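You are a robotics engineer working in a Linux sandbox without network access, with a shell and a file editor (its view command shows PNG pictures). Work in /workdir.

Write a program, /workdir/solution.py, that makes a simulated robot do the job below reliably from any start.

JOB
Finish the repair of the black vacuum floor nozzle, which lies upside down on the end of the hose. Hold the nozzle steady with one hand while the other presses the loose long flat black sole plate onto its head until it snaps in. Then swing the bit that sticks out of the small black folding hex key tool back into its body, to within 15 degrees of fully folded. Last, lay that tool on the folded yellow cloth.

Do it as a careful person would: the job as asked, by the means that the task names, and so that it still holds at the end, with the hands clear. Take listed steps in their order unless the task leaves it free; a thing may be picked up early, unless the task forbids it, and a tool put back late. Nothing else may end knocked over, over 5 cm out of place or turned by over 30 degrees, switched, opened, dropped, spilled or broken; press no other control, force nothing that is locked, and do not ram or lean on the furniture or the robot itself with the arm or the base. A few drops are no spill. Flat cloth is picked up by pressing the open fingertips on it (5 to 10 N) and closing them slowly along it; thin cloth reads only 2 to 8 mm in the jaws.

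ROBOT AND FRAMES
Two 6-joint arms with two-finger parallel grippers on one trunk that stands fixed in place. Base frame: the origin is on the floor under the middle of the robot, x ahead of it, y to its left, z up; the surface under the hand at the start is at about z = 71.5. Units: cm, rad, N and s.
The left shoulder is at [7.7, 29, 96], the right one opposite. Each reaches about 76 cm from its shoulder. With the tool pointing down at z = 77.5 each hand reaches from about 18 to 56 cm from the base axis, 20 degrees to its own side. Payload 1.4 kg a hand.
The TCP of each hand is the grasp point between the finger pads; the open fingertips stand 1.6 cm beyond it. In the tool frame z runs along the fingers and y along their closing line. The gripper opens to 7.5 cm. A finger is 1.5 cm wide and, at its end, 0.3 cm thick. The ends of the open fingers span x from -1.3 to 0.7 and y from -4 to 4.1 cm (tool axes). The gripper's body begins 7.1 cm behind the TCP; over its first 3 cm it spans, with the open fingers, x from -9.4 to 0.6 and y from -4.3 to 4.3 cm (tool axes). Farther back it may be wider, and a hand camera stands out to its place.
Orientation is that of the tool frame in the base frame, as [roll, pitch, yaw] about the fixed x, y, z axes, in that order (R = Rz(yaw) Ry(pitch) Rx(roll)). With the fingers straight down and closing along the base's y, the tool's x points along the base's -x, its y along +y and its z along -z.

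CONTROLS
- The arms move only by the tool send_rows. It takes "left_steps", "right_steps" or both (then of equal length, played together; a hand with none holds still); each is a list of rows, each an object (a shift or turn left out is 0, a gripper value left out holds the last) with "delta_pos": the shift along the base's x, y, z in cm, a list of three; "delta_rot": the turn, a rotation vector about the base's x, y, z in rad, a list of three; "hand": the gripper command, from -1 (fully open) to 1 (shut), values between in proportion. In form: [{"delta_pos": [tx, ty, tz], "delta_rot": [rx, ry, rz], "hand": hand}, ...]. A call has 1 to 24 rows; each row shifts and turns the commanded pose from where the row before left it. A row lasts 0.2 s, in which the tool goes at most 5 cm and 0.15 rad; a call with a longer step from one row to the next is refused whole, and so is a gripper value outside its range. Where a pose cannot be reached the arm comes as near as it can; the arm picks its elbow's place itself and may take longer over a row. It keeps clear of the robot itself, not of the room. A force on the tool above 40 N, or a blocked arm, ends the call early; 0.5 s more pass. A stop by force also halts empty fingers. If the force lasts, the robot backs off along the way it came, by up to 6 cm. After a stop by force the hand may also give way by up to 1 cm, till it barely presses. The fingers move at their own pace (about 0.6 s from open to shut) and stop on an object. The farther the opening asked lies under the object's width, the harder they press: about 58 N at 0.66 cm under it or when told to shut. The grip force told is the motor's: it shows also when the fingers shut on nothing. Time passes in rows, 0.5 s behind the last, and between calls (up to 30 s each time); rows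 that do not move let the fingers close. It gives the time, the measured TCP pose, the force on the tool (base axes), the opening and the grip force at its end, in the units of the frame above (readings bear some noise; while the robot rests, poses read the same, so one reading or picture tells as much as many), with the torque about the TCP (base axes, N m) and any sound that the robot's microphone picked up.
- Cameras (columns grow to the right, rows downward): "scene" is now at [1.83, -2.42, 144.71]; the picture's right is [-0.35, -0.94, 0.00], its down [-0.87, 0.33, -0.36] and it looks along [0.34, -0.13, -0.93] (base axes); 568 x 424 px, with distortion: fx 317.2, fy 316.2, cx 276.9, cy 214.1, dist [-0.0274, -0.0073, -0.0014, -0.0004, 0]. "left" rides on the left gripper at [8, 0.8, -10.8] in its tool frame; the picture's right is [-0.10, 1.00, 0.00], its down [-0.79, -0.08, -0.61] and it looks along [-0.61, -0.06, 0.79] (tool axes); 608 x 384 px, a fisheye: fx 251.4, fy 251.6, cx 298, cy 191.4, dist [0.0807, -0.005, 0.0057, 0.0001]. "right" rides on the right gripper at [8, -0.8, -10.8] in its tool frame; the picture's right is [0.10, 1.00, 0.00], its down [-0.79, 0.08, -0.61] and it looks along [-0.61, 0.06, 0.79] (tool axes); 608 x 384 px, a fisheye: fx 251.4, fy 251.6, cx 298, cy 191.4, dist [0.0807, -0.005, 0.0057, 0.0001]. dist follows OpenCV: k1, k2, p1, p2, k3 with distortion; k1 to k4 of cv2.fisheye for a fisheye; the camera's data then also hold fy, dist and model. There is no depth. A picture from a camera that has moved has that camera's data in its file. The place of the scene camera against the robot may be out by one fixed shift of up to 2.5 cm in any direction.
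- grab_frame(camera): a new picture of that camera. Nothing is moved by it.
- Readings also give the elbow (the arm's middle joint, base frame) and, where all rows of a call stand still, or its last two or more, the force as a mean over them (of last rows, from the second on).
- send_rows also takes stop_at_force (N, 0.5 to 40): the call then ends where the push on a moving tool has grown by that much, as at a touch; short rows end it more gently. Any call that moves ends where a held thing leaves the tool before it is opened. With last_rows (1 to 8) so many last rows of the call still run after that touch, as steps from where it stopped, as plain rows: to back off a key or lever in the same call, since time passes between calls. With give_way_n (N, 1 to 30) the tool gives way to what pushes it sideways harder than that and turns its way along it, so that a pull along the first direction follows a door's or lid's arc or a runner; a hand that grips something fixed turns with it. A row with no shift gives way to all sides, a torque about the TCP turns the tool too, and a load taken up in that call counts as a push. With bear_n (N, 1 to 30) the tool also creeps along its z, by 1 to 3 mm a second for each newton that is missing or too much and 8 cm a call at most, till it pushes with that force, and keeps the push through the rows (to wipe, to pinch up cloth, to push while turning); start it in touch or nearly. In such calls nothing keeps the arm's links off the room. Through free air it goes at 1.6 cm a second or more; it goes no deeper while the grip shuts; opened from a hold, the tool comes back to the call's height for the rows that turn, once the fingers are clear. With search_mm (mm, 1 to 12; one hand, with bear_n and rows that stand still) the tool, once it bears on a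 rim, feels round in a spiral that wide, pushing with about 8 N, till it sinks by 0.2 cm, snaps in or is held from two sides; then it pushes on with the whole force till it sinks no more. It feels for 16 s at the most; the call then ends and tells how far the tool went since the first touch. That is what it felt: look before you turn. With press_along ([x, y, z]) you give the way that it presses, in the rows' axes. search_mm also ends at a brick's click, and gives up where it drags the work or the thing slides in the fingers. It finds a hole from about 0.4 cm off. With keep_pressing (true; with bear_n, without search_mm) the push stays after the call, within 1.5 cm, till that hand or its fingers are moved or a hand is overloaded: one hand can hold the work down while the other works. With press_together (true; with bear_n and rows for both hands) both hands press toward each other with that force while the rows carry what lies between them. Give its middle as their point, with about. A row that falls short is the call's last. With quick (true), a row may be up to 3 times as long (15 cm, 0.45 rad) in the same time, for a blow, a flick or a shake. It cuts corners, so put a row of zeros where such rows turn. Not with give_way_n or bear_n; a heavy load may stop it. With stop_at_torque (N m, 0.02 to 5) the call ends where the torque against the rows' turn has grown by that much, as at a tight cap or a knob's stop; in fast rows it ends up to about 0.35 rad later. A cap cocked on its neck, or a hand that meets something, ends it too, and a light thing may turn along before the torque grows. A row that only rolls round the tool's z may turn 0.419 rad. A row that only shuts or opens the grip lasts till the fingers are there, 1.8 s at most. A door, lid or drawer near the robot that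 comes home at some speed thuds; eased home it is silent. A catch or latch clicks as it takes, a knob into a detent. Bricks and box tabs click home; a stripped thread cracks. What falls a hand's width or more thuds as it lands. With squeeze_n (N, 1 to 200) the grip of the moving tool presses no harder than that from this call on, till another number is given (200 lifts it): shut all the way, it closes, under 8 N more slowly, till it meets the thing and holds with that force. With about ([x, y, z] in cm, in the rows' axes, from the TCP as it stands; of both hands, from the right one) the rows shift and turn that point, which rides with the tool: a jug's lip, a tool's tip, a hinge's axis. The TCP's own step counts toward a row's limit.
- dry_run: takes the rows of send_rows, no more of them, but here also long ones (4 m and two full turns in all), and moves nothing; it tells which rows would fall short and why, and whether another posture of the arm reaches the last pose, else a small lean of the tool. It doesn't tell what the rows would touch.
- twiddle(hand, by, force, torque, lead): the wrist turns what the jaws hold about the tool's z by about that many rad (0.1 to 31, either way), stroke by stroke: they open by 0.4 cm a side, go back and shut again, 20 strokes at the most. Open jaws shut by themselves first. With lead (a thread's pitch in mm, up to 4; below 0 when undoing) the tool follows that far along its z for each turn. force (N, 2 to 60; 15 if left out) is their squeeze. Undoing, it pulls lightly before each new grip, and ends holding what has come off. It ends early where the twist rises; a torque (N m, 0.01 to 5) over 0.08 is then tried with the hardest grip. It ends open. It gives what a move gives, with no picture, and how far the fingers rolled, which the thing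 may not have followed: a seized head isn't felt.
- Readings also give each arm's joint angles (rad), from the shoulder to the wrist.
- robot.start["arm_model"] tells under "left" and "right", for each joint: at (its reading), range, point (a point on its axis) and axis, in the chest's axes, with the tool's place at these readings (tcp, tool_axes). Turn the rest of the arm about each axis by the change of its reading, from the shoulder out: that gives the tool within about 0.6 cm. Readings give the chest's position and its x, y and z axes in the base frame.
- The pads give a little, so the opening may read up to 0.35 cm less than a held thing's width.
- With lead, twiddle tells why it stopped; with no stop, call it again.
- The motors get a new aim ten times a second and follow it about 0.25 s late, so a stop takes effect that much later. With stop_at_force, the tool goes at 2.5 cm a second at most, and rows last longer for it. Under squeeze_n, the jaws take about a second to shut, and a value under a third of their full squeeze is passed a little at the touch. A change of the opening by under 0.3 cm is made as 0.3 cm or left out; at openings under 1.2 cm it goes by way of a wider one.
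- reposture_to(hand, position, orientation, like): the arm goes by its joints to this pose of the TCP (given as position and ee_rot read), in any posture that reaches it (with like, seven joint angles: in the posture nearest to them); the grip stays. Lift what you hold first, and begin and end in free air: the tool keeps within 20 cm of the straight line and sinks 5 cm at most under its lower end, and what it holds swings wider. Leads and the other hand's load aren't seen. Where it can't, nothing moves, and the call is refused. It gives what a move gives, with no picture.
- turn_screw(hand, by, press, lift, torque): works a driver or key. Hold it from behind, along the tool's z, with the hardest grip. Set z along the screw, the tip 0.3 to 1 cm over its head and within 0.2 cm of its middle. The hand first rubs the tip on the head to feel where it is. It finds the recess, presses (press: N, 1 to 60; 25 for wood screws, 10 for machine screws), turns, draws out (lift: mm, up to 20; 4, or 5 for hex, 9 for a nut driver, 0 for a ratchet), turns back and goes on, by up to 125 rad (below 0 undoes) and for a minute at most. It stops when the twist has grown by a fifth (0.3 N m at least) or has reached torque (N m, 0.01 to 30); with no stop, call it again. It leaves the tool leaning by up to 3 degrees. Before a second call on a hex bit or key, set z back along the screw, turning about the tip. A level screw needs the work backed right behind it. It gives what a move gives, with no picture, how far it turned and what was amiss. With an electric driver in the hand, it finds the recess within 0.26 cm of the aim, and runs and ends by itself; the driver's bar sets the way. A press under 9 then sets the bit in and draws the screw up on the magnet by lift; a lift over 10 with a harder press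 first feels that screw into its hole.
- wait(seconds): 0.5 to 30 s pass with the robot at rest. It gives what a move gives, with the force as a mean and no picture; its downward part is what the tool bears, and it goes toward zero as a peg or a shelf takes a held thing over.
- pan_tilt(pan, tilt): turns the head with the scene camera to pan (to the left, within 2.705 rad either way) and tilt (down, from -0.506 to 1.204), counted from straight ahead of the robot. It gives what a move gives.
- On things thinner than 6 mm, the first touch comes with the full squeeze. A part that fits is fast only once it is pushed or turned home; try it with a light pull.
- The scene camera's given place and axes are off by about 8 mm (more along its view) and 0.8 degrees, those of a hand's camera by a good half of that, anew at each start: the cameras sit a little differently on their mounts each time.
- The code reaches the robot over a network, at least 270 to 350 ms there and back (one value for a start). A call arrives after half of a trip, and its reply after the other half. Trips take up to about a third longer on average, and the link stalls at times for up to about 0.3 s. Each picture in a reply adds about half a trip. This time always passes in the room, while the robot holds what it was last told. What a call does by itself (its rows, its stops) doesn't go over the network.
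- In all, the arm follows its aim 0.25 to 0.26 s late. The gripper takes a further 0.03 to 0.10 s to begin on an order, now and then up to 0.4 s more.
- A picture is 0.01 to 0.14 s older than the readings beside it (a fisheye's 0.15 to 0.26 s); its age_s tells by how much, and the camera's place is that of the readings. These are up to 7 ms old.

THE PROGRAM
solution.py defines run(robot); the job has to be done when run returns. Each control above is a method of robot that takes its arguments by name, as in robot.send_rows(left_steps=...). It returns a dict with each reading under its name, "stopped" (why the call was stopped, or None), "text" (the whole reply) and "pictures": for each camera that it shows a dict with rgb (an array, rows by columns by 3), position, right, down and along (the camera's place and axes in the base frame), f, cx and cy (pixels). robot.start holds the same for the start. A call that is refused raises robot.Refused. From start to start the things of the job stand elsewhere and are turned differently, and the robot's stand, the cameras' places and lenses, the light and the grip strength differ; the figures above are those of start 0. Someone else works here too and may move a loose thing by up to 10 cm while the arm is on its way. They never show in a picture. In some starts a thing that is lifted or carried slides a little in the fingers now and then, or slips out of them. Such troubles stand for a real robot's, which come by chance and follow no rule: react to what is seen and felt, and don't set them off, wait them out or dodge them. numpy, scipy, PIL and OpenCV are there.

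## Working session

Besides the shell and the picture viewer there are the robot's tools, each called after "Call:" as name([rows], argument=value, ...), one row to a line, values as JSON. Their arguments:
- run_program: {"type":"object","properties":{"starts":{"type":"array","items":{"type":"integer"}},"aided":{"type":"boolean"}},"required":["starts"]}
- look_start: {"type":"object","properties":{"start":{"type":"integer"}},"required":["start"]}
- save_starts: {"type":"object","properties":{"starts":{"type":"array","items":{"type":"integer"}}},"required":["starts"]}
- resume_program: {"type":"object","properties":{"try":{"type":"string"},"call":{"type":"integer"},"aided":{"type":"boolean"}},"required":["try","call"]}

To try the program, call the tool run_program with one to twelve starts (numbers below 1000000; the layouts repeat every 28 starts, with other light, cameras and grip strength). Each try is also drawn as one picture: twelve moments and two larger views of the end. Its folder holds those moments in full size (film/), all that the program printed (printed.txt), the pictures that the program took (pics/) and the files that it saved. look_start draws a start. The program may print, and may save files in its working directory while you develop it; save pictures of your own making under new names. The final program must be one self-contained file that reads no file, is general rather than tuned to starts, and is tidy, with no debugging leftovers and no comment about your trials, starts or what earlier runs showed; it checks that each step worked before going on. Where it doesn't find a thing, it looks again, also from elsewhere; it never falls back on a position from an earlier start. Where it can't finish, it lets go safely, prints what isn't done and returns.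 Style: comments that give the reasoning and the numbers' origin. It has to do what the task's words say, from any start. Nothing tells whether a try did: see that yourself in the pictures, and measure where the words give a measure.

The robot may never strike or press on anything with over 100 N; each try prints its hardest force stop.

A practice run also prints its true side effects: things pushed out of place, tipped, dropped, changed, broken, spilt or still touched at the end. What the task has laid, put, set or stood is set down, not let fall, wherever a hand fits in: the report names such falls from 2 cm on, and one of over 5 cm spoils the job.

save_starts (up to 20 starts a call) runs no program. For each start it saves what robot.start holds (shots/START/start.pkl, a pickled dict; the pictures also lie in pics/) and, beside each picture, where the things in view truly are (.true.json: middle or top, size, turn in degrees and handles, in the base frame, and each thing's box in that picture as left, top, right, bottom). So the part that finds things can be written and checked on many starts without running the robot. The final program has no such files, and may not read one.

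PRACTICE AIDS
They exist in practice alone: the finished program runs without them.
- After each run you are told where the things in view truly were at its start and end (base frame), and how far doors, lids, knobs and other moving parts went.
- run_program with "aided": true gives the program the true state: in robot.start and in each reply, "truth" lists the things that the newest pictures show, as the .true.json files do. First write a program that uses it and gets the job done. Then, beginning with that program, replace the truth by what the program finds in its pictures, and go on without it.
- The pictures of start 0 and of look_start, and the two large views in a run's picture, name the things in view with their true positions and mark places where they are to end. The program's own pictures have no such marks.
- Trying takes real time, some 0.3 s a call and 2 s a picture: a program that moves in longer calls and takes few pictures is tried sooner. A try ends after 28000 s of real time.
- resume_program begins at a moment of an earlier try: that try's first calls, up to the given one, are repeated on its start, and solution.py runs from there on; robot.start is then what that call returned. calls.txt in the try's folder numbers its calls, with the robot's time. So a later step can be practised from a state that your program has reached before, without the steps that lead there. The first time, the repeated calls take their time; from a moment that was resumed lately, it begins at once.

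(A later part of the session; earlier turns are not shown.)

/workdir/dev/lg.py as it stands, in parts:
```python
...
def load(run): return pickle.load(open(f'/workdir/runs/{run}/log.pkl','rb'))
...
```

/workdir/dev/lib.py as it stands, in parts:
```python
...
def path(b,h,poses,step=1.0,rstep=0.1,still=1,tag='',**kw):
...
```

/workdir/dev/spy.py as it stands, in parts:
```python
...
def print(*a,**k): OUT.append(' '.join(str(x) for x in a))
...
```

View /workdir/view/a.png

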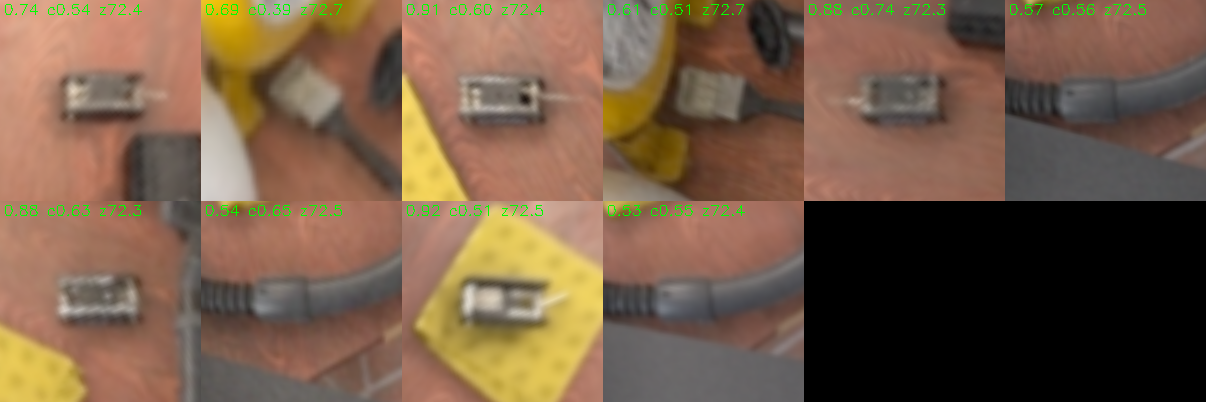

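```bash
cd /workdir && cat > dev/moves.py <<'E'
"""python3 dev/moves.py RUN...: when things truly moved"""
import sys; sys.path.insert(0,'/workdir/dev')
from lg import *
for run in sys.argv[1:]:
    L=load(run); last={}; print('==',run)
    for i,(tag,n,k,o) in enumerate(L):
        if 'truth' not in o: continue
        t=o['truth']; t=t['things'] if isinstance(t,dict) else t
        for x in t or []:
            nm=x['name']
            if 'hex key' in nm or 'bit' in nm or 'wheel' in nm or 'plate' in nm or 'handle' in nm or nm=='nozzle head': continue
            c=np.array(x['centre'])
            if nm in last and np.linalg.norm(c-last[nm][1])>0.5: print(' ',last[nm][0],'->',i,tag[:40],nm,c-last[nm][1]); last[nm]=(i,c)
            elif nm not in last: last[nm]=(i,c)
            else: last[nm]=(i,last[nm][1])
E
python3 dev/moves.py $(cd runs; ls -d 032*)
```

```text
== 032_start0
  81 -> 81 travel<look_at_tool grit crumb [-0.3 -2.4  0.1]
  81 -> 81 travel<look_at_tool grit crumb [2.6 2.2 0. ]
  81 -> 81 travel<look_at_tool grit crumb [-2.4 -4.3 -0.1]
  81 -> 81 travel<look_at_tool grit crumb [2.6 1.6 0.1]
  81 -> 81 travel<look_at_tool grit crumb [-0.1 -1.4  0. ]
  81 -> 82 look_at_tool<fold_bit grit crumb [-2.4  4.3 -0.1]
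  82 -> 82 look_at_tool<fold_bit grit crumb [-0.3 -2.4  0.1]
  82 -> 82 look_at_tool<fold_bit grit crumb [2.6 2.2 0. ]
  82 -> 82 look_at_tool<fold_bit grit crumb [-2.4 -4.3 -0.1]
  82 -> 82 look_at_tool<fold_bit grit crumb [2.6 1.6 0.1]
  82 -> 82 look_at_tool<fold_bit grit crumb [-0.1 -1.4  0. ]
  82 -> 83 may_follow<reaches grit crumb [-2.4  4.3 -0.1]
  83 -> 83 may_follow<reaches grit crumb [-0.3 -2.4  0.1]
  83 -> 83 may_follow<reaches grit crumb [2.6 2.2 0. ]
  83 -> 83 may_follow<reaches grit crumb [-2.4 -4.3 -0.1]
  83 -> 83 may_follow<reaches grit crumb [2.6 1.6 0.1]
  83 -> 83 may_follow<reaches grit crumb [-0.1 -1.4  0. ]
  83 -> 84 travel<last_look grit crumb [-2.4  4.3 -0.1]
  84 -> 84 travel<last_look grit crumb [-0.3 -2.4  0.1]
  84 -> 84 travel<last_look grit crumb [2.6 2.2 0. ]
  84 -> 84 travel<last_look grit crumb [-2.4 -4.3 -0.1]
  84 -> 84 travel<last_look grit crumb [2.6 1.6 0.1]
  84 -> 84 travel<last_look grit crumb [-0.1 -1.4  0. ]
  84 -> 85 last_look<touch_bridge grit crumb [-2.4  4.3 -0.1]
  85 -> 85 last_look<touch_bridge grit crumb [-0.3 -2.4  0.1]
  85 -> 85 last_look<touch_bridge grit crumb [2.6 2.2 0. ]
  85 -> 85 last_look<touch_bridge grit crumb [-2.4 -4.3 -0.1]
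  85 -> 85 last_look<touch_bridge grit crumb [2.6 1.6 0.1]
  85 -> 85 last_look<touch_bridge grit crumb [-0.1 -1.4  0. ]
  85 -> 86 shut<touch_bridge grit crumb [-2.4  4.3 -0.1]
  86 -> 86 shut<touch_bridge grit crumb [-0.3 -2.4  0.1]
  86 -> 86 shut<touch_bridge grit crumb [2.6 2.2 0. ]
  86 -> 86 shut<touch_bridge grit crumb [-2.4 -4.3 -0.1]
  86 -> 86 shut<touch_bridge grit crumb [2.6 1.6 0.1]
  86 -> 86 shut<touch_bridge grit crumb [-0.1 -1.4  0. ]
  86 -> 87 settle<touch_bridge grit crumb [-2.4  4.3 -0.1]
  87 -> 87 settle<touch_bridge grit crumb [-0.3 -2.4  0.1]
  87 -> 87 settle<touch_bridge grit crumb [2.6 2.2 0. ]
  87 -> 87 settle<touch_bridge grit crumb [-2.4 -4.3 -0.1]
  87 -> 87 settle<touch_bridge grit crumb [2.6 1.6 0.1]
  87 -> 87 settle<touch_bridge grit crumb [-0.1 -1.4  0. ]
  87 -> 88 settle<touch_bridge grit crumb [-2.4  4.3 -0.1]
  88 -> 88 settle<touch_bridge grit crumb [-0.3 -2.4  0.1]
  88 -> 88 settle<touch_bridge grit crumb [2.6 2.2 0. ]
  88 -> 88 settle<touch_bridge grit crumb [-2.4 -4.3 -0.1]
  88 -> 88 settle<touch_bridge grit crumb [2.6 1.6 0.1]
  88 -> 88 settle<touch_bridge grit crumb [-0.1 -1.4  0. ]
  88 -> 89 settle<touch_bridge grit crumb [-2.4  4.3 -0.1]
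  89 -> 89 settle<touch_bridge grit crumb [-0.3 -2.4  0.1]
  89 -> 89 settle<touch_bridge grit crumb [2.6 2.2 0. ]
  89 -> 89 settle<touch_bridge grit crumb [-2.4 -4.3 -0.1]
  89 -> 89 settle<touch_bridge grit crumb [2.6 1.6 0.1]
  89 -> 89 settle<touch_bridge grit crumb [-0.1 -1.4  0. ]
  89 -> 90 settle<touch_bridge grit crumb [-2.4  4.3 -0.1]
  90 -> 90 settle<touch_bridge grit crumb [-0.3 -2.4  0.1]
  90 -> 90 settle<touch_bridge grit crumb [2.6 2.2 0. ]
  90 -> 90 settle<touch_bridge grit crumb [-2.4 -4.3 -0.1]
  90 -> 90 settle<touch_bridge grit crumb [2.6 1.6 0.1]
  90 -> 90 settle<touch_bridge grit crumb [-0.1 -1.4  0. ]
  90 -> 91 settle<touch_bridge grit crumb [-2.4  4.3 -0.1]
  91 -> 91 settle<touch_bridge grit crumb [-0.3 -2.4  0.1]
  91 -> 91 settle<touch_bridge grit crumb [2.6 2.2 0. ]
  91 -> 91 settle<touch_bridge grit crumb [-2.4 -4.3 -0.1]
  91 -> 91 settle<touch_bridge grit crumb [2.6 1.6 0.1]
  91 -> 91 settle<touch_bridge grit crumb [-0.1 -1.4  0. ]
  91 -> 92 settle<touch_bridge grit crumb [-2.4  4.3 -0.1]
  92 -> 92 settle<touch_bridge grit crumb [-0.3 -2.4  0.1]
  92 -> 92 settle<touch_bridge grit crumb [2.6 2.2 0. ]
  92 -> 92 settle<touch_bridge grit crumb [-2.4 -4.3 -0.1]
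  92 -> 92 settle<touch_bridge grit crumb [2.6 1.6 0.1]
  92 -> 92 settle<touch_bridge grit crumb [-0.1 -1.4  0. ]
  92 -> 93 settle<touch_bridge grit crumb [-2.4  4.3 -0.1]
  93 -> 93 settle<touch_bridge grit crumb [-0.3 -2.4  0.1]
  93 -> 93 settle<touch_bridge grit crumb [2.6 2.2 0. ]
  93 -> 93 settle<touch_bridge grit crumb [-2.4 -4.3 -0.1]
  93 -> 93 settle<touch_bridge grit crumb [2.6 1.6 0.1]
  93 -> 93 settle<touch_bridge grit crumb [-0.1 -1.4  0. ]
  93 -> 94 touch_bridge<draw_nearer grit crumb [-2.4  4.3 -0.1]
  94 -> 94 touch_bridge<draw_nearer grit crumb [-0.3 -2.4  0.1]
  94 -> 94 touch_bridge<draw_nearer grit crumb [2.6 2.2 0. ]
  94 -> 94 touch_bridge<draw_nearer grit crumb [-2.4 -4.3 -0.1]
  94 -> 94 touch_bridge<draw_nearer grit crumb [2.6 1.6 0.1]
  94 -> 94 touch_bridge<draw_nearer grit crumb [-0.1 -1.4  0. ]
  94 -> 95 draw_nearer<fold_bit grit crumb [-2.4  4.3 -0.1]
  95 -> 95 draw_nearer<fold_bit grit crumb [-0.3 -2.4  0.1]
  95 -> 95 draw_nearer<fold_bit grit crumb [ 0.2 -2.1 -0.1]
  95 -> 95 draw_nearer<fold_bit grit crumb [2.4 4.3 0.1]
  95 -> 95 draw_nearer<fold_bit grit crumb [ 0.2 -2.7  0. ]
  95 -> 96 draw_nearer<fold_bit grit crumb [-2.5  2.9 -0.1]
  96 -> 96 draw_nearer<fold_bit grit crumb [-0.3 -2.4  0.1]
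  96 -> 96 draw_nearer<fold_bit grit crumb [ 0.2 -2.1 -0.1]
  96 -> 96 draw_nearer<fold_bit grit crumb [2.4 4.3 0.1]
  96 -> 96 draw_nearer<fold_bit grit crumb [ 0.2 -2.7  0. ]
  96 -> 97 rise<draw_nearer grit crumb [-2.5  2.9 -0.1]
  97 -> 97 rise<draw_nearer grit crumb [-0.3 -2.4  0.1]
  97 -> 97 rise<draw_nearer grit crumb [ 0.2 -2.1 -0.1]
  97 -> 97 rise<draw_nearer grit crumb [2.4 4.3 0.1]
  97 -> 97 rise<draw_nearer grit crumb [ 0.2 -2.7  0. ]
  97 -> 98 rise<draw_nearer grit crumb [-2.5  2.9 -0.1]
  98 -> 98 rise<draw_nearer grit crumb [-0.3 -2.4  0.1]
  98 -> 98 rise<draw_nearer grit crumb [ 0.2 -2.1 -0.1]
  98 -> 98 rise<draw_nearer grit crumb [2.4 4.3 0.1]
  98 -> 98 rise<draw_nearer grit crumb [ 0.2 -2.7  0. ]
  98 -> 99 open<look_at_tool grit crumb [-2.5  2.9 -0.1]
  99 -> 99 open<look_at_tool grit crumb [-0.3 -2.4  0.1]
  99 -> 99 open<look_at_tool grit crumb [ 0.2 -2.1 -0.1]
  99 -> 99 open<look_at_tool grit crumb [2.4 4.3 0.1]
  99 -> 99 open<look_at_tool grit crumb [ 0.2 -2.7  0. ]
  99 -> 100 may_follow<reaches grit crumb [-2.5  2.9 -0.1]
  100 -> 100 may_follow<reaches grit crumb [-0.3 -2.4  0.1]
  100 -> 100 may_follow<reaches grit crumb [ 0.2 -2.1 -0.1]
  100 -> 100 may_follow<reaches grit crumb [2.4 4.3 0.1]
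  100 -> 100 may_follow<reaches grit crumb [ 0.2 -2.7  0. ]
  100 -> 101 travel<look_at_tool grit crumb [-2.5  2.9 -0.1]
  101 -> 101 travel<look_at_tool grit crumb [-0.3 -2.4  0.1]
  101 -> 101 travel<look_at_tool grit crumb [ 0.2 -2.1 -0.1]
  101 -> 101 travel<look_at_tool grit crumb [2.4 4.3 0.1]
  101 -> 101 travel<look_at_tool grit crumb [ 0.2 -2.7  0. ]
  101 -> 102 look_at_tool<fold_bit grit crumb [-2.8  0.5  0. ]
  102 -> 102 look_at_tool<fold_bit grit crumb [ 0.2 -2.1 -0.1]
  102 -> 102 look_at_tool<fold_bit grit crumb [2.5 0.2 0.1]
  102 -> 103 may_follow<reaches grit crumb [-2.7  1.9  0. ]
  103 -> 103 may_follow<reaches grit crumb [ 0.2 -2.1 -0.1]
  103 -> 103 may_follow<reaches grit crumb [2.5 0.2 0.1]
  103 -> 104 may_follow<reaches grit crumb [-2.7  1.9  0. ]
  104 -> 104 may_follow<reaches grit crumb [ 0.2 -2.1 -0.1]
  104 -> 104 may_follow<reaches grit crumb [2.5 0.2 0.1]
  104 -> 105 may_follow<reaches grit crumb [-2.7  1.9  0. ]
  105 -> 105 may_follow<reaches grit crumb [ 0.2 -2.1 -0.1]
  105 -> 105 may_follow<reaches grit crumb [2.5 0.2 0.1]
  105 -> 106 may_follow<reaches grit crumb [-2.7  1.9  0. ]
  106 -> 106 may_follow<reaches grit crumb [ 0.2 -2.1 -0.1]
  106 -> 106 may_follow<reaches grit crumb [2.5 0.2 0.1]
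  106 -> 107 may_follow<reaches grit crumb [-2.7  1.9  0. ]
  107 -> 107 may_follow<reaches grit crumb [ 0.2 -2.1 -0.1]
  107 -> 107 may_follow<reaches grit crumb [2.5 0.2 0.1]
  107 -> 108 may_follow<reaches grit crumb [-2.7  1.9  0. ]
  108 -> 108 may_follow<reaches grit crumb [ 0.2 -2.1 -0.1]
  108 -> 108 may_follow<reaches grit crumb [2.5 0.2 0.1]
  108 -> 109 may_follow<reaches grit crumb [-2.7  1.9  0. ]
  109 -> 109 may_follow<reaches grit crumb [ 0.2 -2.1 -0.1]
  109 -> 109 may_follow<reaches grit crumb [2.5 0.2 0.1]
  109 -> 110 may_follow<reaches grit crumb [-2.7  1.9  0. ]
  110 -> 110 may_follow<reaches grit crumb [ 0.2 -2.1 -0.1]
  110 -> 110 may_follow<reaches grit crumb [2.5 0.2 0.1]
  110 -> 111 travel<last_look grit crumb [-2.7  1.9  0. ]
  111 -> 111 travel<last_look grit crumb [ 0.2 -2.1 -0.1]
  111 -> 111 travel<last_look grit crumb [2.5 0.2 0.1]
  111 -> 112 last_look<grasp_tool grit crumb [-2.4  4.3 -0.1]
  112 -> 112 last_look<grasp_tool grit crumb [-0.3 -2.4  0.1]
  112 -> 112 last_look<grasp_tool grit crumb [2.6 2.2 0. ]
  112 -> 113 settle<grasp_tool grit crumb [-2.3  0.2 -0.1]
  113 -> 113 settle<grasp_tool grit crumb [-0.3 -2.4  0.1]
  113 -> 113 settle<grasp_tool grit crumb [2.6 2.2 0. ]
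  113 -> 114 settle<grasp_tool grit crumb [-2.3  0.2 -0.1]
  114 -> 114 settle<grasp_tool grit crumb [-0.3 -2.4  0.1]
  114 -> 114 settle<grasp_tool grit crumb [2.6 2.2 0. ]
  114 -> 115 settle<grasp_tool grit crumb [-2.3  0.2 -0.1]
  115 -> 115 settle<grasp_tool grit crumb [-0.3 -2.4  0.1]
  115 -> 115 settle<grasp_tool grit crumb [2.6 2.2 0. ]
  115 -> 116 shut<grasp_tool grit crumb [-2.3  0.2 -0.1]
  116 -> 116 shut<grasp_tool grit crumb [-0.3 -2.4  0.1]
  116 -> 116 shut<grasp_tool grit crumb [2.6 2.2 0. ]
  116 -> 117 rise<carry_tool grit crumb [-2.3  0.2 -0.1]
  117 -> 117 rise<carry_tool grit crumb [-0.3 -2.4  0.1]
  117 -> 117 rise<carry_tool grit crumb [2.6 2.2 0. ]
  117 -> 118 rise<carry_tool grit crumb [-2.3  0.2 -0.1]
  118 -> 118 rise<carry_tool grit crumb [-0.3 -2.4  0.1]
  118 -> 118 rise<carry_tool grit crumb [2.6 2.2 0. ]
  118 -> 119 travel<carry_tool grit crumb [-2.3  0.2 -0.1]
  121 -> 122 fold_on_table<fold_bit vacuum floor nozzle [-1.1  0.5  0. ]
== 032_start14
  12 -> 13 hold_nozzle<fit_plate plastic chip [14.2 21.4  0. ]
  103 -> 104 travel<park grit crumb [-2.  -1.4  0.1]
  104 -> 104 travel<park grit crumb [ 2.   1.4 -0.1]
  104 -> 104 travel<park grit crumb [ 1.4 -1.7  0.1]
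  104 -> 105 survey<fold_bit grit crumb [-3.4  0.3  0. ]
  105 -> 105 survey<fold_bit grit crumb [ 2.   1.4 -0.1]
  105 -> 105 survey<fold_bit grit crumb [ 1.4 -1.7  0.1]
  105 -> 106 survey<fold_bit grit crumb [-3.4  0.3  0. ]
  106 -> 106 survey<fold_bit grit crumb [ 2.   1.4 -0.1]
  106 -> 106 survey<fold_bit grit crumb [ 1.4 -1.7  0.1]
  106 -> 107 open<look_at_tool grit crumb [-3.4  0.3  0. ]
  107 -> 107 open<look_at_tool grit crumb [ 2.   1.4 -0.1]
  107 -> 107 open<look_at_tool grit crumb [ 1.4 -1.7  0.1]
  107 -> 108 may_follow<reaches grit crumb [-3.4  0.3  0. ]
  108 -> 108 may_follow<reaches grit crumb [ 2.   1.4 -0.1]
  108 -> 108 may_follow<reaches grit crumb [ 1.4 -1.7  0.1]
  108 -> 109 travel<look_at_tool grit crumb [-1.4  1.7 -0.1]
  109 -> 109 travel<look_at_tool grit crumb [-2.  -1.4  0.1]
  109 -> 109 travel<look_at_tool grit crumb [ 3.4 -0.3  0. ]
  109 -> 110 look_at_tool<fold_bit grit crumb [-1.4  1.7 -0.1]
  110 -> 110 look_at_tool<fold_bit grit crumb [-2.  -1.4  0.1]
  110 -> 110 look_at_tool<fold_bit grit crumb [ 3.4 -0.3  0. ]
  110 -> 110 look_at_tool<fold_bit grit crumb [-4.7 -1.3 -0.1]
  110 -> 110 look_at_tool<fold_bit grit crumb [ 3.  -0.7  0.1]
  110 -> 110 look_at_tool<fold_bit grit crumb [-1. -1.  0.]
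  110 -> 111 may_follow<reaches grit crumb [ 1.3  4.7 -0.1]
  111 -> 111 may_follow<reaches grit crumb [-2.  -1.4  0.1]
  111 -> 111 may_follow<reaches grit crumb [ 3.4 -0.3  0. ]
  111 -> 111 may_follow<reaches grit crumb [-4.7 -1.3 -0.1]
  111 -> 111 may_follow<reaches grit crumb [ 3.  -0.7  0.1]
  111 -> 111 may_follow<reaches grit crumb [-1. -1.  0.]
  111 -> 112 may_follow<reaches grit crumb [ 1.3  4.7 -0.1]
  112 -> 112 may_follow<reaches grit crumb [-2.  -1.4  0.1]
  112 -> 112 may_follow<reaches grit crumb [ 3.4 -0.3  0. ]
  112 -> 112 may_follow<reaches grit crumb [-4.7 -1.3 -0.1]
  112 -> 112 may_follow<reaches grit crumb [ 3.  -0.7  0.1]
  112 -> 112 may_follow<reaches grit crumb [-1. -1.  0.]
  112 -> 113 may_follow<reaches grit crumb [ 1.3  4.7 -0.1]
  113 -> 113 may_follow<reaches grit crumb [-2.  -1.4  0.1]
  113 -> 113 may_follow<reaches grit crumb [ 3.4 -0.3  0. ]
  113 -> 113 may_follow<reaches grit crumb [-4.7 -1.3 -0.1]
  113 -> 113 may_follow<reaches grit crumb [ 3.  -0.7  0.1]
  113 -> 113 may_follow<reaches grit crumb [-1. -1.  0.]
  113 -> 114 may_follow<reaches grit crumb [ 1.3  4.7 -0.1]
  114 -> 114 may_follow<reaches grit crumb [-2.  -1.4  0.1]
  114 -> 114 may_follow<reaches grit crumb [ 3.4 -0.3  0. ]
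  114 -> 114 may_follow<reaches grit crumb [-4.7 -1.3 -0.1]
  114 -> 114 may_follow<reaches grit crumb [ 3.  -0.7  0.1]
  114 -> 114 may_follow<reaches grit crumb [-1. -1.  0.]
  114 -> 115 travel<last_look grit crumb [ 1.3  4.7 -0.1]
  115 -> 115 travel<last_look grit crumb [ 1.4 -1.7  0.1]
  115 -> 115 travel<last_look grit crumb [-3.4  0.3  0. ]
  115 -> 115 travel<last_look grit crumb [ 1.7 -2.3  0. ]
  115 -> 115 travel<last_look grit crumb [-3.   0.7 -0.1]
  115 -> 115 travel<last_look grit crumb [ 2.  -1.7  0.1]
  115 -> 116 last_look<grasp_tool grit crumb [ 1.3  4.7 -0.1]
  116 -> 116 last_look<grasp_tool grit crumb [ 1.4 -1.7  0.1]
  116 -> 116 last_look<grasp_tool grit crumb [-3.4  0.3  0. ]
  116 -> 116 last_look<grasp_tool grit crumb [ 1.7 -2.3  0. ]
  116 -> 116 last_look<grasp_tool grit crumb [-3.   0.7 -0.1]
  116 -> 117 settle<grasp_tool grit crumb [3.3 3.  0. ]
  117 -> 117 settle<grasp_tool grit crumb [ 1.4 -1.7  0.1]
  117 -> 117 settle<grasp_tool grit crumb [-3.4  0.3  0. ]
  117 -> 117 settle<grasp_tool grit crumb [-1.3 -1.6 -0.1]
  117 -> 117 settle<grasp_tool grit crumb [ 3.  -0.7  0.1]
  117 -> 118 settle<grasp_tool grit crumb [ 0.3  3.7 -0.1]
  118 -> 118 settle<grasp_tool grit crumb [ 1.4 -1.7  0.1]
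  118 -> 118 settle<grasp_tool grit crumb [-3.4  0.3  0. ]
  118 -> 118 settle<grasp_tool grit crumb [-1.3 -1.6 -0.1]
  118 -> 118 settle<grasp_tool grit crumb [ 3.  -0.7  0.1]
  118 -> 119 settle<grasp_tool grit crumb [ 0.3  3.7 -0.1]
  119 -> 119 settle<grasp_tool grit crumb [ 1.4 -1.7  0.1]
  119 -> 119 settle<grasp_tool grit crumb [-3.4  0.3  0. ]
  119 -> 119 settle<grasp_tool grit crumb [-1.3 -1.6 -0.1]
  119 -> 119 settle<grasp_tool grit crumb [ 3.  -0.7  0.1]
  119 -> 120 settle<grasp_tool grit crumb [ 0.3  3.7 -0.1]
  120 -> 120 settle<grasp_tool grit crumb [ 1.4 -1.7  0.1]
  120 -> 120 settle<grasp_tool grit crumb [-3.4  0.3  0. ]
  120 -> 120 settle<grasp_tool grit crumb [-1.3 -1.6 -0.1]
  120 -> 120 settle<grasp_tool grit crumb [ 3.  -0.7  0.1]
  120 -> 121 shut<grasp_tool grit crumb [ 0.3  3.7 -0.1]
  121 -> 121 shut<grasp_tool grit crumb [ 1.4 -1.7  0.1]
  121 -> 121 shut<grasp_tool grit crumb [-3.4  0.3  0. ]
  121 -> 121 shut<grasp_tool grit crumb [-1.3 -1.6 -0.1]
  121 -> 121 shut<grasp_tool grit crumb [ 3.  -0.7  0.1]
< truncated lines 259-1997 >
  381 -> 381 rise<set_down grit crumb by the sockets [ 2.2  1.9 -0.1]
  381 -> 381 rise<set_down grit crumb by the sockets [-3.4 -3.1  0. ]
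  381 -> 381 rise<set_down grit crumb by the sockets [5.2 4.4 0.1]
  381 -> 382 open<look_at_tool grit crumb by the sockets [-4.  -3.2  0. ]
  382 -> 382 open<look_at_tool grit crumb by the sockets [ 2.2  1.9 -0.1]
  382 -> 382 open<look_at_tool grit crumb by the sockets [-3.4 -3.1  0. ]
  382 -> 382 open<look_at_tool grit crumb by the sockets [5.2 4.4 0.1]
  382 -> 383 may_follow<reaches grit crumb by the sockets [-4.  -3.2  0. ]
  383 -> 383 may_follow<reaches grit crumb by the sockets [ 2.2  1.9 -0.1]
  383 -> 383 may_follow<reaches grit crumb by the sockets [-3.4 -3.1  0. ]
  383 -> 383 may_follow<reaches grit crumb by the sockets [5.2 4.4 0.1]
  383 -> 384 travel<look_at_tool grit crumb by the sockets [-4.  -3.2  0. ]
  384 -> 384 travel<look_at_tool grit crumb by the sockets [-1.2 -1.2 -0.1]
  384 -> 384 travel<look_at_tool grit crumb by the sockets [3.4 3.1 0. ]
  384 -> 384 travel<look_at_tool grit crumb by the sockets [-4.8 -4.8  0.1]
  384 -> 385 look_at_tool<lay_tool grit crumb by the sockets [2.6 2.9 0. ]
  385 -> 385 look_at_tool<lay_tool grit crumb by the sockets [-1.2 -1.2 -0.1]
  385 -> 385 look_at_tool<lay_tool grit crumb by the sockets [-1.4 -1.7  0.1]
  385 -> 385 look_at_tool<lay_tool grit crumb by the sockets [-1.3 -1.9  0. ]
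  385 -> 386 retake_aim<park grit crumb by the sockets [3.9 4.8 0. ]
  386 -> 386 retake_aim<park grit crumb by the sockets [-1.2 -1.2 -0.1]
  386 -> 386 retake_aim<park grit crumb by the sockets [-1.4 -1.7  0.1]
  386 -> 386 retake_aim<park grit crumb by the sockets [-1.3 -1.9  0. ]
  387 -> 387 travel<park grit crumb by the sockets [1.3 1.9 0. ]
  387 -> 387 travel<park grit crumb by the sockets [ 1.4  1.7 -0.1]
  387 -> 387 travel<park grit crumb by the sockets [1.2 1.2 0.1]
  387 -> 388 survey<fold_bit grit crumb by the sockets [-3.9 -4.8  0. ]
  388 -> 388 survey<fold_bit grit crumb by the sockets [1.3 1.9 0. ]
  388 -> 388 survey<fold_bit grit crumb by the sockets [ 1.4  1.7 -0.1]
  388 -> 388 survey<fold_bit grit crumb by the sockets [1.2 1.2 0.1]
  388 -> 389 survey<fold_bit grit crumb by the sockets [-3.9 -4.8  0. ]
  389 -> 389 survey<fold_bit grit crumb by the sockets [1.3 1.9 0. ]
  389 -> 389 survey<fold_bit grit crumb by the sockets [ 1.4  1.7 -0.1]
  389 -> 389 survey<fold_bit grit crumb by the sockets [1.2 1.2 0.1]
  389 -> 390 open<look_at_tool grit crumb by the sockets [-3.9 -4.8  0. ]
  390 -> 390 open<look_at_tool grit crumb by the sockets [1.3 1.9 0. ]
  390 -> 390 open<look_at_tool grit crumb by the sockets [ 1.4  1.7 -0.1]
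  390 -> 390 open<look_at_tool grit crumb by the sockets [1.2 1.2 0.1]
  390 -> 391 may_follow<reaches grit crumb by the sockets [-3.9 -4.8  0. ]
  391 -> 391 may_follow<reaches grit crumb by the sockets [1.3 1.9 0. ]
  391 -> 391 may_follow<reaches grit crumb by the sockets [ 1.4  1.7 -0.1]
  391 -> 391 may_follow<reaches grit crumb by the sockets [1.2 1.2 0.1]
  392 -> 392 travel<look_at_tool grit crumb by the sockets [-1.2 -1.2 -0.1]
  392 -> 392 travel<look_at_tool grit crumb by the sockets [-1.4 -1.7  0.1]
  392 -> 392 travel<look_at_tool grit crumb by the sockets [-1.3 -1.9  0. ]
  392 -> 393 look_at_tool<fold_bit grit crumb by the sockets [3.9 4.8 0. ]
  393 -> 393 look_at_tool<fold_bit grit crumb by the sockets [-1.2 -1.2 -0.1]
  393 -> 393 look_at_tool<fold_bit grit crumb by the sockets [-1.4 -1.7  0.1]
  393 -> 393 look_at_tool<fold_bit grit crumb by the sockets [-1.3 -1.9  0. ]
  393 -> 394 may_follow<reaches grit crumb by the sockets [3.9 4.8 0. ]
  394 -> 394 may_follow<reaches grit crumb by the sockets [-1.2 -1.2 -0.1]
  394 -> 394 may_follow<reaches grit crumb by the sockets [-1.4 -1.7  0.1]
  394 -> 394 may_follow<reaches grit crumb by the sockets [-1.3 -1.9  0. ]
  394 -> 395 may_follow<reaches grit crumb by the sockets [3.9 4.8 0. ]
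  395 -> 395 may_follow<reaches grit crumb by the sockets [-1.2 -1.2 -0.1]
  395 -> 395 may_follow<reaches grit crumb by the sockets [-1.4 -1.7  0.1]
  395 -> 395 may_follow<reaches grit crumb by the sockets [-1.3 -1.9  0. ]
  395 -> 396 may_follow<reaches grit crumb by the sockets [3.9 4.8 0. ]
  396 -> 396 may_follow<reaches grit crumb by the sockets [-1.2 -1.2 -0.1]
  396 -> 396 may_follow<reaches grit crumb by the sockets [-1.4 -1.7  0.1]
  396 -> 396 may_follow<reaches grit crumb by the sockets [-1.3 -1.9  0. ]
  396 -> 397 may_follow<reaches grit crumb by the sockets [3.9 4.8 0. ]
  397 -> 397 may_follow<reaches grit crumb by the sockets [-1.2 -1.2 -0.1]
  397 -> 397 may_follow<reaches grit crumb by the sockets [-1.4 -1.7  0.1]
  397 -> 397 may_follow<reaches grit crumb by the sockets [-1.3 -1.9  0. ]
  397 -> 398 may_follow<reaches grit crumb by the sockets [3.9 4.8 0. ]
  398 -> 398 may_follow<reaches grit crumb by the sockets [-1.2 -1.2 -0.1]
  398 -> 398 may_follow<reaches grit crumb by the sockets [-1.4 -1.7  0.1]
  398 -> 398 may_follow<reaches grit crumb by the sockets [-1.3 -1.9  0. ]
  398 -> 399 may_follow<reaches grit crumb by the sockets [3.9 4.8 0. ]
  399 -> 399 may_follow<reaches grit crumb by the sockets [-1.2 -1.2 -0.1]
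  399 -> 399 may_follow<reaches grit crumb by the sockets [-1.4 -1.7  0.1]
  399 -> 399 may_follow<reaches grit crumb by the sockets [-1.3 -1.9  0. ]
  399 -> 400 travel<last_look grit crumb by the sockets [3.9 4.8 0. ]
  400 -> 400 travel<last_look grit crumb by the sockets [-1.2 -1.2 -0.1]
  400 -> 400 travel<last_look grit crumb by the sockets [-1.4 -1.7  0.1]
  400 -> 400 travel<last_look grit crumb by the sockets [-1.3 -1.9  0. ]
  400 -> 401 last_look<grasp_tool grit crumb by the sockets [3.9 4.8 0. ]
  401 -> 401 last_look<grasp_tool grit crumb by the sockets [ 2.2  1.9 -0.1]
  401 -> 401 last_look<grasp_tool grit crumb by the sockets [-3.4 -3.1  0. ]
  401 -> 401 last_look<grasp_tool grit crumb by the sockets [-1.4 -1.7  0.1]
  401 -> 402 settle<grasp_tool grit crumb by the sockets [2.6 2.9 0. ]
  402 -> 402 settle<grasp_tool grit crumb by the sockets [ 2.2  1.9 -0.1]
  402 -> 402 settle<grasp_tool grit crumb by the sockets [-3.4 -3.1  0. ]
  402 -> 402 settle<grasp_tool grit crumb by the sockets [-1.4 -1.7  0.1]
  402 -> 403 settle<grasp_tool grit crumb by the sockets [2.6 2.9 0. ]
  403 -> 403 settle<grasp_tool grit crumb by the sockets [ 2.2  1.9 -0.1]
  403 -> 403 settle<grasp_tool grit crumb by the sockets [-3.4 -3.1  0. ]
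  403 -> 403 settle<grasp_tool grit crumb by the sockets [-1.4 -1.7  0.1]
  403 -> 404 settle<grasp_tool grit crumb by the sockets [2.6 2.9 0. ]
  404 -> 404 settle<grasp_tool grit crumb by the sockets [ 2.2  1.9 -0.1]
  404 -> 404 settle<grasp_tool grit crumb by the sockets [-3.4 -3.1  0. ]
  404 -> 404 settle<grasp_tool grit crumb by the sockets [-1.4 -1.7  0.1]
  404 -> 405 shut<grasp_tool grit crumb by the sockets [2.6 2.9 0. ]
  405 -> 405 shut<grasp_tool grit crumb by the sockets [ 2.2  1.9 -0.1]
  405 -> 405 shut<grasp_tool grit crumb by the sockets [-3.4 -3.1  0. ]
  405 -> 405 shut<grasp_tool grit crumb by the sockets [-1.4 -1.7  0.1]
  405 -> 406 rise<carry_tool grit crumb by the sockets [2.6 2.9 0. ]
  406 -> 406 rise<carry_tool grit crumb by the sockets [-1.2 -1.2 -0.1]
  406 -> 406 rise<carry_tool grit crumb by the sockets [3.4 3.1 0. ]
  406 -> 406 rise<carry_tool grit crumb by the sockets [-4.8 -4.8  0.1]
  406 -> 407 rise<carry_tool grit crumb by the sockets [2.6 2.9 0. ]
  407 -> 407 rise<carry_tool grit crumb by the sockets [-1.2 -1.2 -0.1]
  407 -> 407 rise<carry_tool grit crumb by the sockets [3.4 3.1 0. ]
  407 -> 407 rise<carry_tool grit crumb by the sockets [-4.8 -4.8  0.1]
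  407 -> 408 travel<carry_tool grit crumb by the sockets [ 4.8  4.8 -0.1]
  359 -> 419 look_at_tool<fold_bit grit crumb [-2.  -1.5  0.1]
  419 -> 419 look_at_tool<fold_bit grit crumb [ 2.   1.5 -0.1]
  419 -> 420 may_follow<reaches grit crumb [-2.  -1.5  0.1]
  420 -> 420 may_follow<reaches grit crumb [ 2.   1.5 -0.1]
  421 -> 421 travel<last_look grit crumb [-2.  -1.5  0.1]
  421 -> 422 last_look<touch_bridge grit crumb [ 2.   1.5 -0.1]
  422 -> 422 last_look<touch_bridge grit crumb [-2.  -1.5  0.1]
  422 -> 423 shut<touch_bridge grit crumb [ 2.   1.5 -0.1]
  423 -> 423 shut<touch_bridge grit crumb [-2.  -1.5  0.1]
  423 -> 424 settle<touch_bridge grit crumb [ 2.   1.5 -0.1]
  424 -> 424 settle<touch_bridge grit crumb [-2.  -1.5  0.1]
  425 -> 425 touch_bridge<fold_bit grit crumb [ 2.   1.5 -0.1]
  425 -> 426 fold_bit<lay_tool grit crumb [-2.  -1.5  0.1]
  426 -> 426 fold_bit<lay_tool grit crumb [ 2.   1.5 -0.1]
  426 -> 427 rise<park grit crumb [-2.  -1.5  0.1]
  427 -> 427 rise<park grit crumb [ 2.   1.5 -0.1]
  427 -> 428 rise<park grit crumb [-2.  -1.5  0.1]
  428 -> 428 rise<park grit crumb [ 2.   1.5 -0.1]
  428 -> 429 retake_aim<park grit crumb [-2.  -1.5  0.1]
  429 -> 429 retake_aim<park grit crumb [ 2.   1.5 -0.1]
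  429 -> 430 travel<park grit crumb [-3.3 -3.1  0. ]
  430 -> 430 travel<park grit crumb [ 2.  -1.7  0.1]
  430 -> 430 travel<park grit crumb [-0.7  3.3  0. ]
  430 -> 430 travel<park grit crumb [ 1.7 -2.3  0. ]
  430 -> 430 travel<park grit crumb [ 0.3  3.8 -0.1]
  430 -> 430 travel<park grit crumb [ 1.4 -1.8  0.1]
  430 -> 431 survey<lay_tool grit crumb [-4.7 -1.3 -0.1]
  431 -> 431 survey<lay_tool grit crumb [ 2.  -1.7  0.1]
  431 -> 431 survey<lay_tool grit crumb [-0.7  3.3  0. ]
  431 -> 431 survey<lay_tool grit crumb [ 1.7 -2.3  0. ]
  431 -> 431 survey<lay_tool grit crumb [ 0.3  3.8 -0.1]
  431 -> 431 survey<lay_tool grit crumb [ 1.4 -1.8  0.1]
  431 -> 432 survey<lay_tool grit crumb [-4.7 -1.3 -0.1]
  432 -> 432 survey<lay_tool grit crumb [ 2.  -1.7  0.1]
  432 -> 432 survey<lay_tool grit crumb [-0.7  3.3  0. ]
  432 -> 432 survey<lay_tool grit crumb [ 1.7 -2.3  0. ]
  432 -> 432 survey<lay_tool grit crumb [ 0.3  3.8 -0.1]
  432 -> 432 survey<lay_tool grit crumb [ 1.4 -1.8  0.1]
  432 -> 433 survey<lay_tool grit crumb [-4.7 -1.3 -0.1]
  433 -> 433 survey<lay_tool grit crumb [ 2.  -1.7  0.1]
  433 -> 433 survey<lay_tool grit crumb [-0.7  3.3  0. ]
  433 -> 433 survey<lay_tool grit crumb [ 1.7 -2.3  0. ]
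  433 -> 433 survey<lay_tool grit crumb [ 0.3  3.8 -0.1]
  433 -> 433 survey<lay_tool grit crumb [ 1.4 -1.8  0.1]
  433 -> 434 survey<lay_tool grit crumb [-4.7 -1.3 -0.1]
  434 -> 434 survey<lay_tool grit crumb [ 2.  -1.7  0.1]
  434 -> 434 survey<lay_tool grit crumb [-0.7  3.3  0. ]
  434 -> 434 survey<lay_tool grit crumb [ 1.7 -2.3  0. ]
  434 -> 434 survey<lay_tool grit crumb [ 0.3  3.8 -0.1]
  434 -> 434 survey<lay_tool grit crumb [ 1.4 -1.8  0.1]
  434 -> 435 open<look_at_tool grit crumb [-4.7 -1.3 -0.1]
  435 -> 435 open<look_at_tool grit crumb [ 2.  -1.7  0.1]
  435 -> 435 open<look_at_tool grit crumb [-0.7  3.3  0. ]
  435 -> 435 open<look_at_tool grit crumb [ 1.7 -2.3  0. ]
  435 -> 435 open<look_at_tool grit crumb [ 0.3  3.8 -0.1]
  435 -> 435 open<look_at_tool grit crumb [ 1.4 -1.8  0.1]
  435 -> 436 may_follow<reaches grit crumb [-4.7 -1.3 -0.1]
  436 -> 436 may_follow<reaches grit crumb [ 2.  -1.7  0.1]
  436 -> 436 may_follow<reaches grit crumb [-0.7  3.3  0. ]
  436 -> 436 may_follow<reaches grit crumb [ 1.7 -2.3  0. ]
  436 -> 436 may_follow<reaches grit crumb [ 0.3  3.8 -0.1]
  436 -> 436 may_follow<reaches grit crumb [ 1.4 -1.8  0.1]
  436 -> 437 travel<look_at_tool grit crumb [-3.4  0.3  0. ]
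  437 -> 437 travel<look_at_tool grit crumb [ 2.   1.5 -0.1]
  437 -> 438 look_at_tool<lay_tool grit crumb [-2.  -1.5  0.1]
  438 -> 438 look_at_tool<lay_tool grit crumb [ 2.   1.5 -0.1]
  438 -> 439 may_follow<reaches grit crumb [-2.  -1.5  0.1]
  439 -> 439 may_follow<reaches grit crumb [ 2.   1.5 -0.1]
  440 -> 440 travel<last_look grit crumb [-2.  -1.5  0.1]
  440 -> 452 lay_tool<attempt grit crumb [ 0.7 -3.3  0. ]
  418 -> 452 lay_tool<attempt grit crumb by the sockets [-2.2 -1.9  0.1]
  452 -> 452 lay_tool<attempt grit crumb by the sockets [ 2.2  1.9 -0.1]
  452 -> 452 lay_tool<attempt grit crumb by the sockets [-3.4 -3.1  0. ]
  452 -> 453 settle<set_down grit crumb by the sockets [1.2 1.2 0.1]
  453 -> 453 settle<set_down grit crumb by the sockets [ 2.2  1.9 -0.1]
  453 -> 453 settle<set_down grit crumb by the sockets [-3.4 -3.1  0. ]
  453 -> 454 settle<set_down grit crumb by the sockets [1.2 1.2 0.1]
  454 -> 454 settle<set_down grit crumb by the sockets [ 2.2  1.9 -0.1]
  454 -> 454 settle<set_down grit crumb by the sockets [-3.4 -3.1  0. ]
  454 -> 455 settle<set_down grit crumb by the sockets [1.2 1.2 0.1]
  455 -> 455 settle<set_down grit crumb by the sockets [ 2.2  1.9 -0.1]
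  455 -> 455 settle<set_down grit crumb by the sockets [-3.4 -3.1  0. ]
  455 -> 456 set_down<lay_tool grit crumb by the sockets [1.2 1.2 0.1]
  456 -> 456 set_down<lay_tool grit crumb by the sockets [ 2.2  1.9 -0.1]
  456 -> 456 set_down<lay_tool grit crumb by the sockets [-3.4 -3.1  0. ]
  456 -> 457 open<set_down grit crumb by the sockets [1.2 1.2 0.1]
  457 -> 457 open<set_down grit crumb by the sockets [ 2.2  1.9 -0.1]
  457 -> 457 open<set_down grit crumb by the sockets [-3.4 -3.1  0. ]
  457 -> 458 rise<set_down grit crumb by the sockets [1.2 1.2 0.1]
  458 -> 458 rise<set_down grit crumb by the sockets [ 2.2  1.9 -0.1]
  458 -> 458 rise<set_down grit crumb by the sockets [-3.4 -3.1  0. ]
  458 -> 459 rise<set_down grit crumb by the sockets [1.2 1.2 0.1]
  459 -> 459 rise<set_down grit crumb by the sockets [ 2.2  1.9 -0.1]
  459 -> 459 rise<set_down grit crumb by the sockets [-3.4 -3.1  0. ]
  459 -> 460 open<look_at_tool grit crumb by the sockets [1.2 1.2 0.1]
  460 -> 460 open<look_at_tool grit crumb by the sockets [ 2.2  1.9 -0.1]
  460 -> 460 open<look_at_tool grit crumb by the sockets [-3.4 -3.1  0. ]
  460 -> 461 may_follow<reaches grit crumb by the sockets [1.2 1.2 0.1]
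  461 -> 461 may_follow<reaches grit crumb by the sockets [ 2.2  1.9 -0.1]
  461 -> 461 may_follow<reaches grit crumb by the sockets [-3.4 -3.1  0. ]
  461 -> 462 travel<look_at_tool grit crumb by the sockets [1.2 1.2 0.1]
  462 -> 462 travel<look_at_tool grit crumb by the sockets [-1.2 -1.2 -0.1]
  462 -> 462 travel<look_at_tool grit crumb by the sockets [3.4 3.1 0. ]
  462 -> 463 look_at_tool<lay_tool grit crumb by the sockets [-2.2 -1.9  0.1]
  463 -> 463 look_at_tool<lay_tool grit crumb by the sockets [-1.2 -1.2 -0.1]
  463 -> 463 look_at_tool<lay_tool grit crumb by the sockets [-1.4 -1.7  0.1]
  463 -> 463 look_at_tool<lay_tool grit crumb by the sockets [-1.3 -1.9  0. ]
  463 -> 464 retake_aim<park grit crumb by the sockets [3.9 4.8 0. ]
  464 -> 464 retake_aim<park grit crumb by the sockets [-1.2 -1.2 -0.1]
  464 -> 464 retake_aim<park grit crumb by the sockets [-1.4 -1.7  0.1]
  464 -> 464 retake_aim<park grit crumb by the sockets [-1.3 -1.9  0. ]
  465 -> 465 travel<park grit crumb by the sockets [1.3 1.9 0. ]
  465 -> 465 travel<park grit crumb by the sockets [ 1.4  1.7 -0.1]
  465 -> 465 travel<park grit crumb by the sockets [1.2 1.2 0.1]
```

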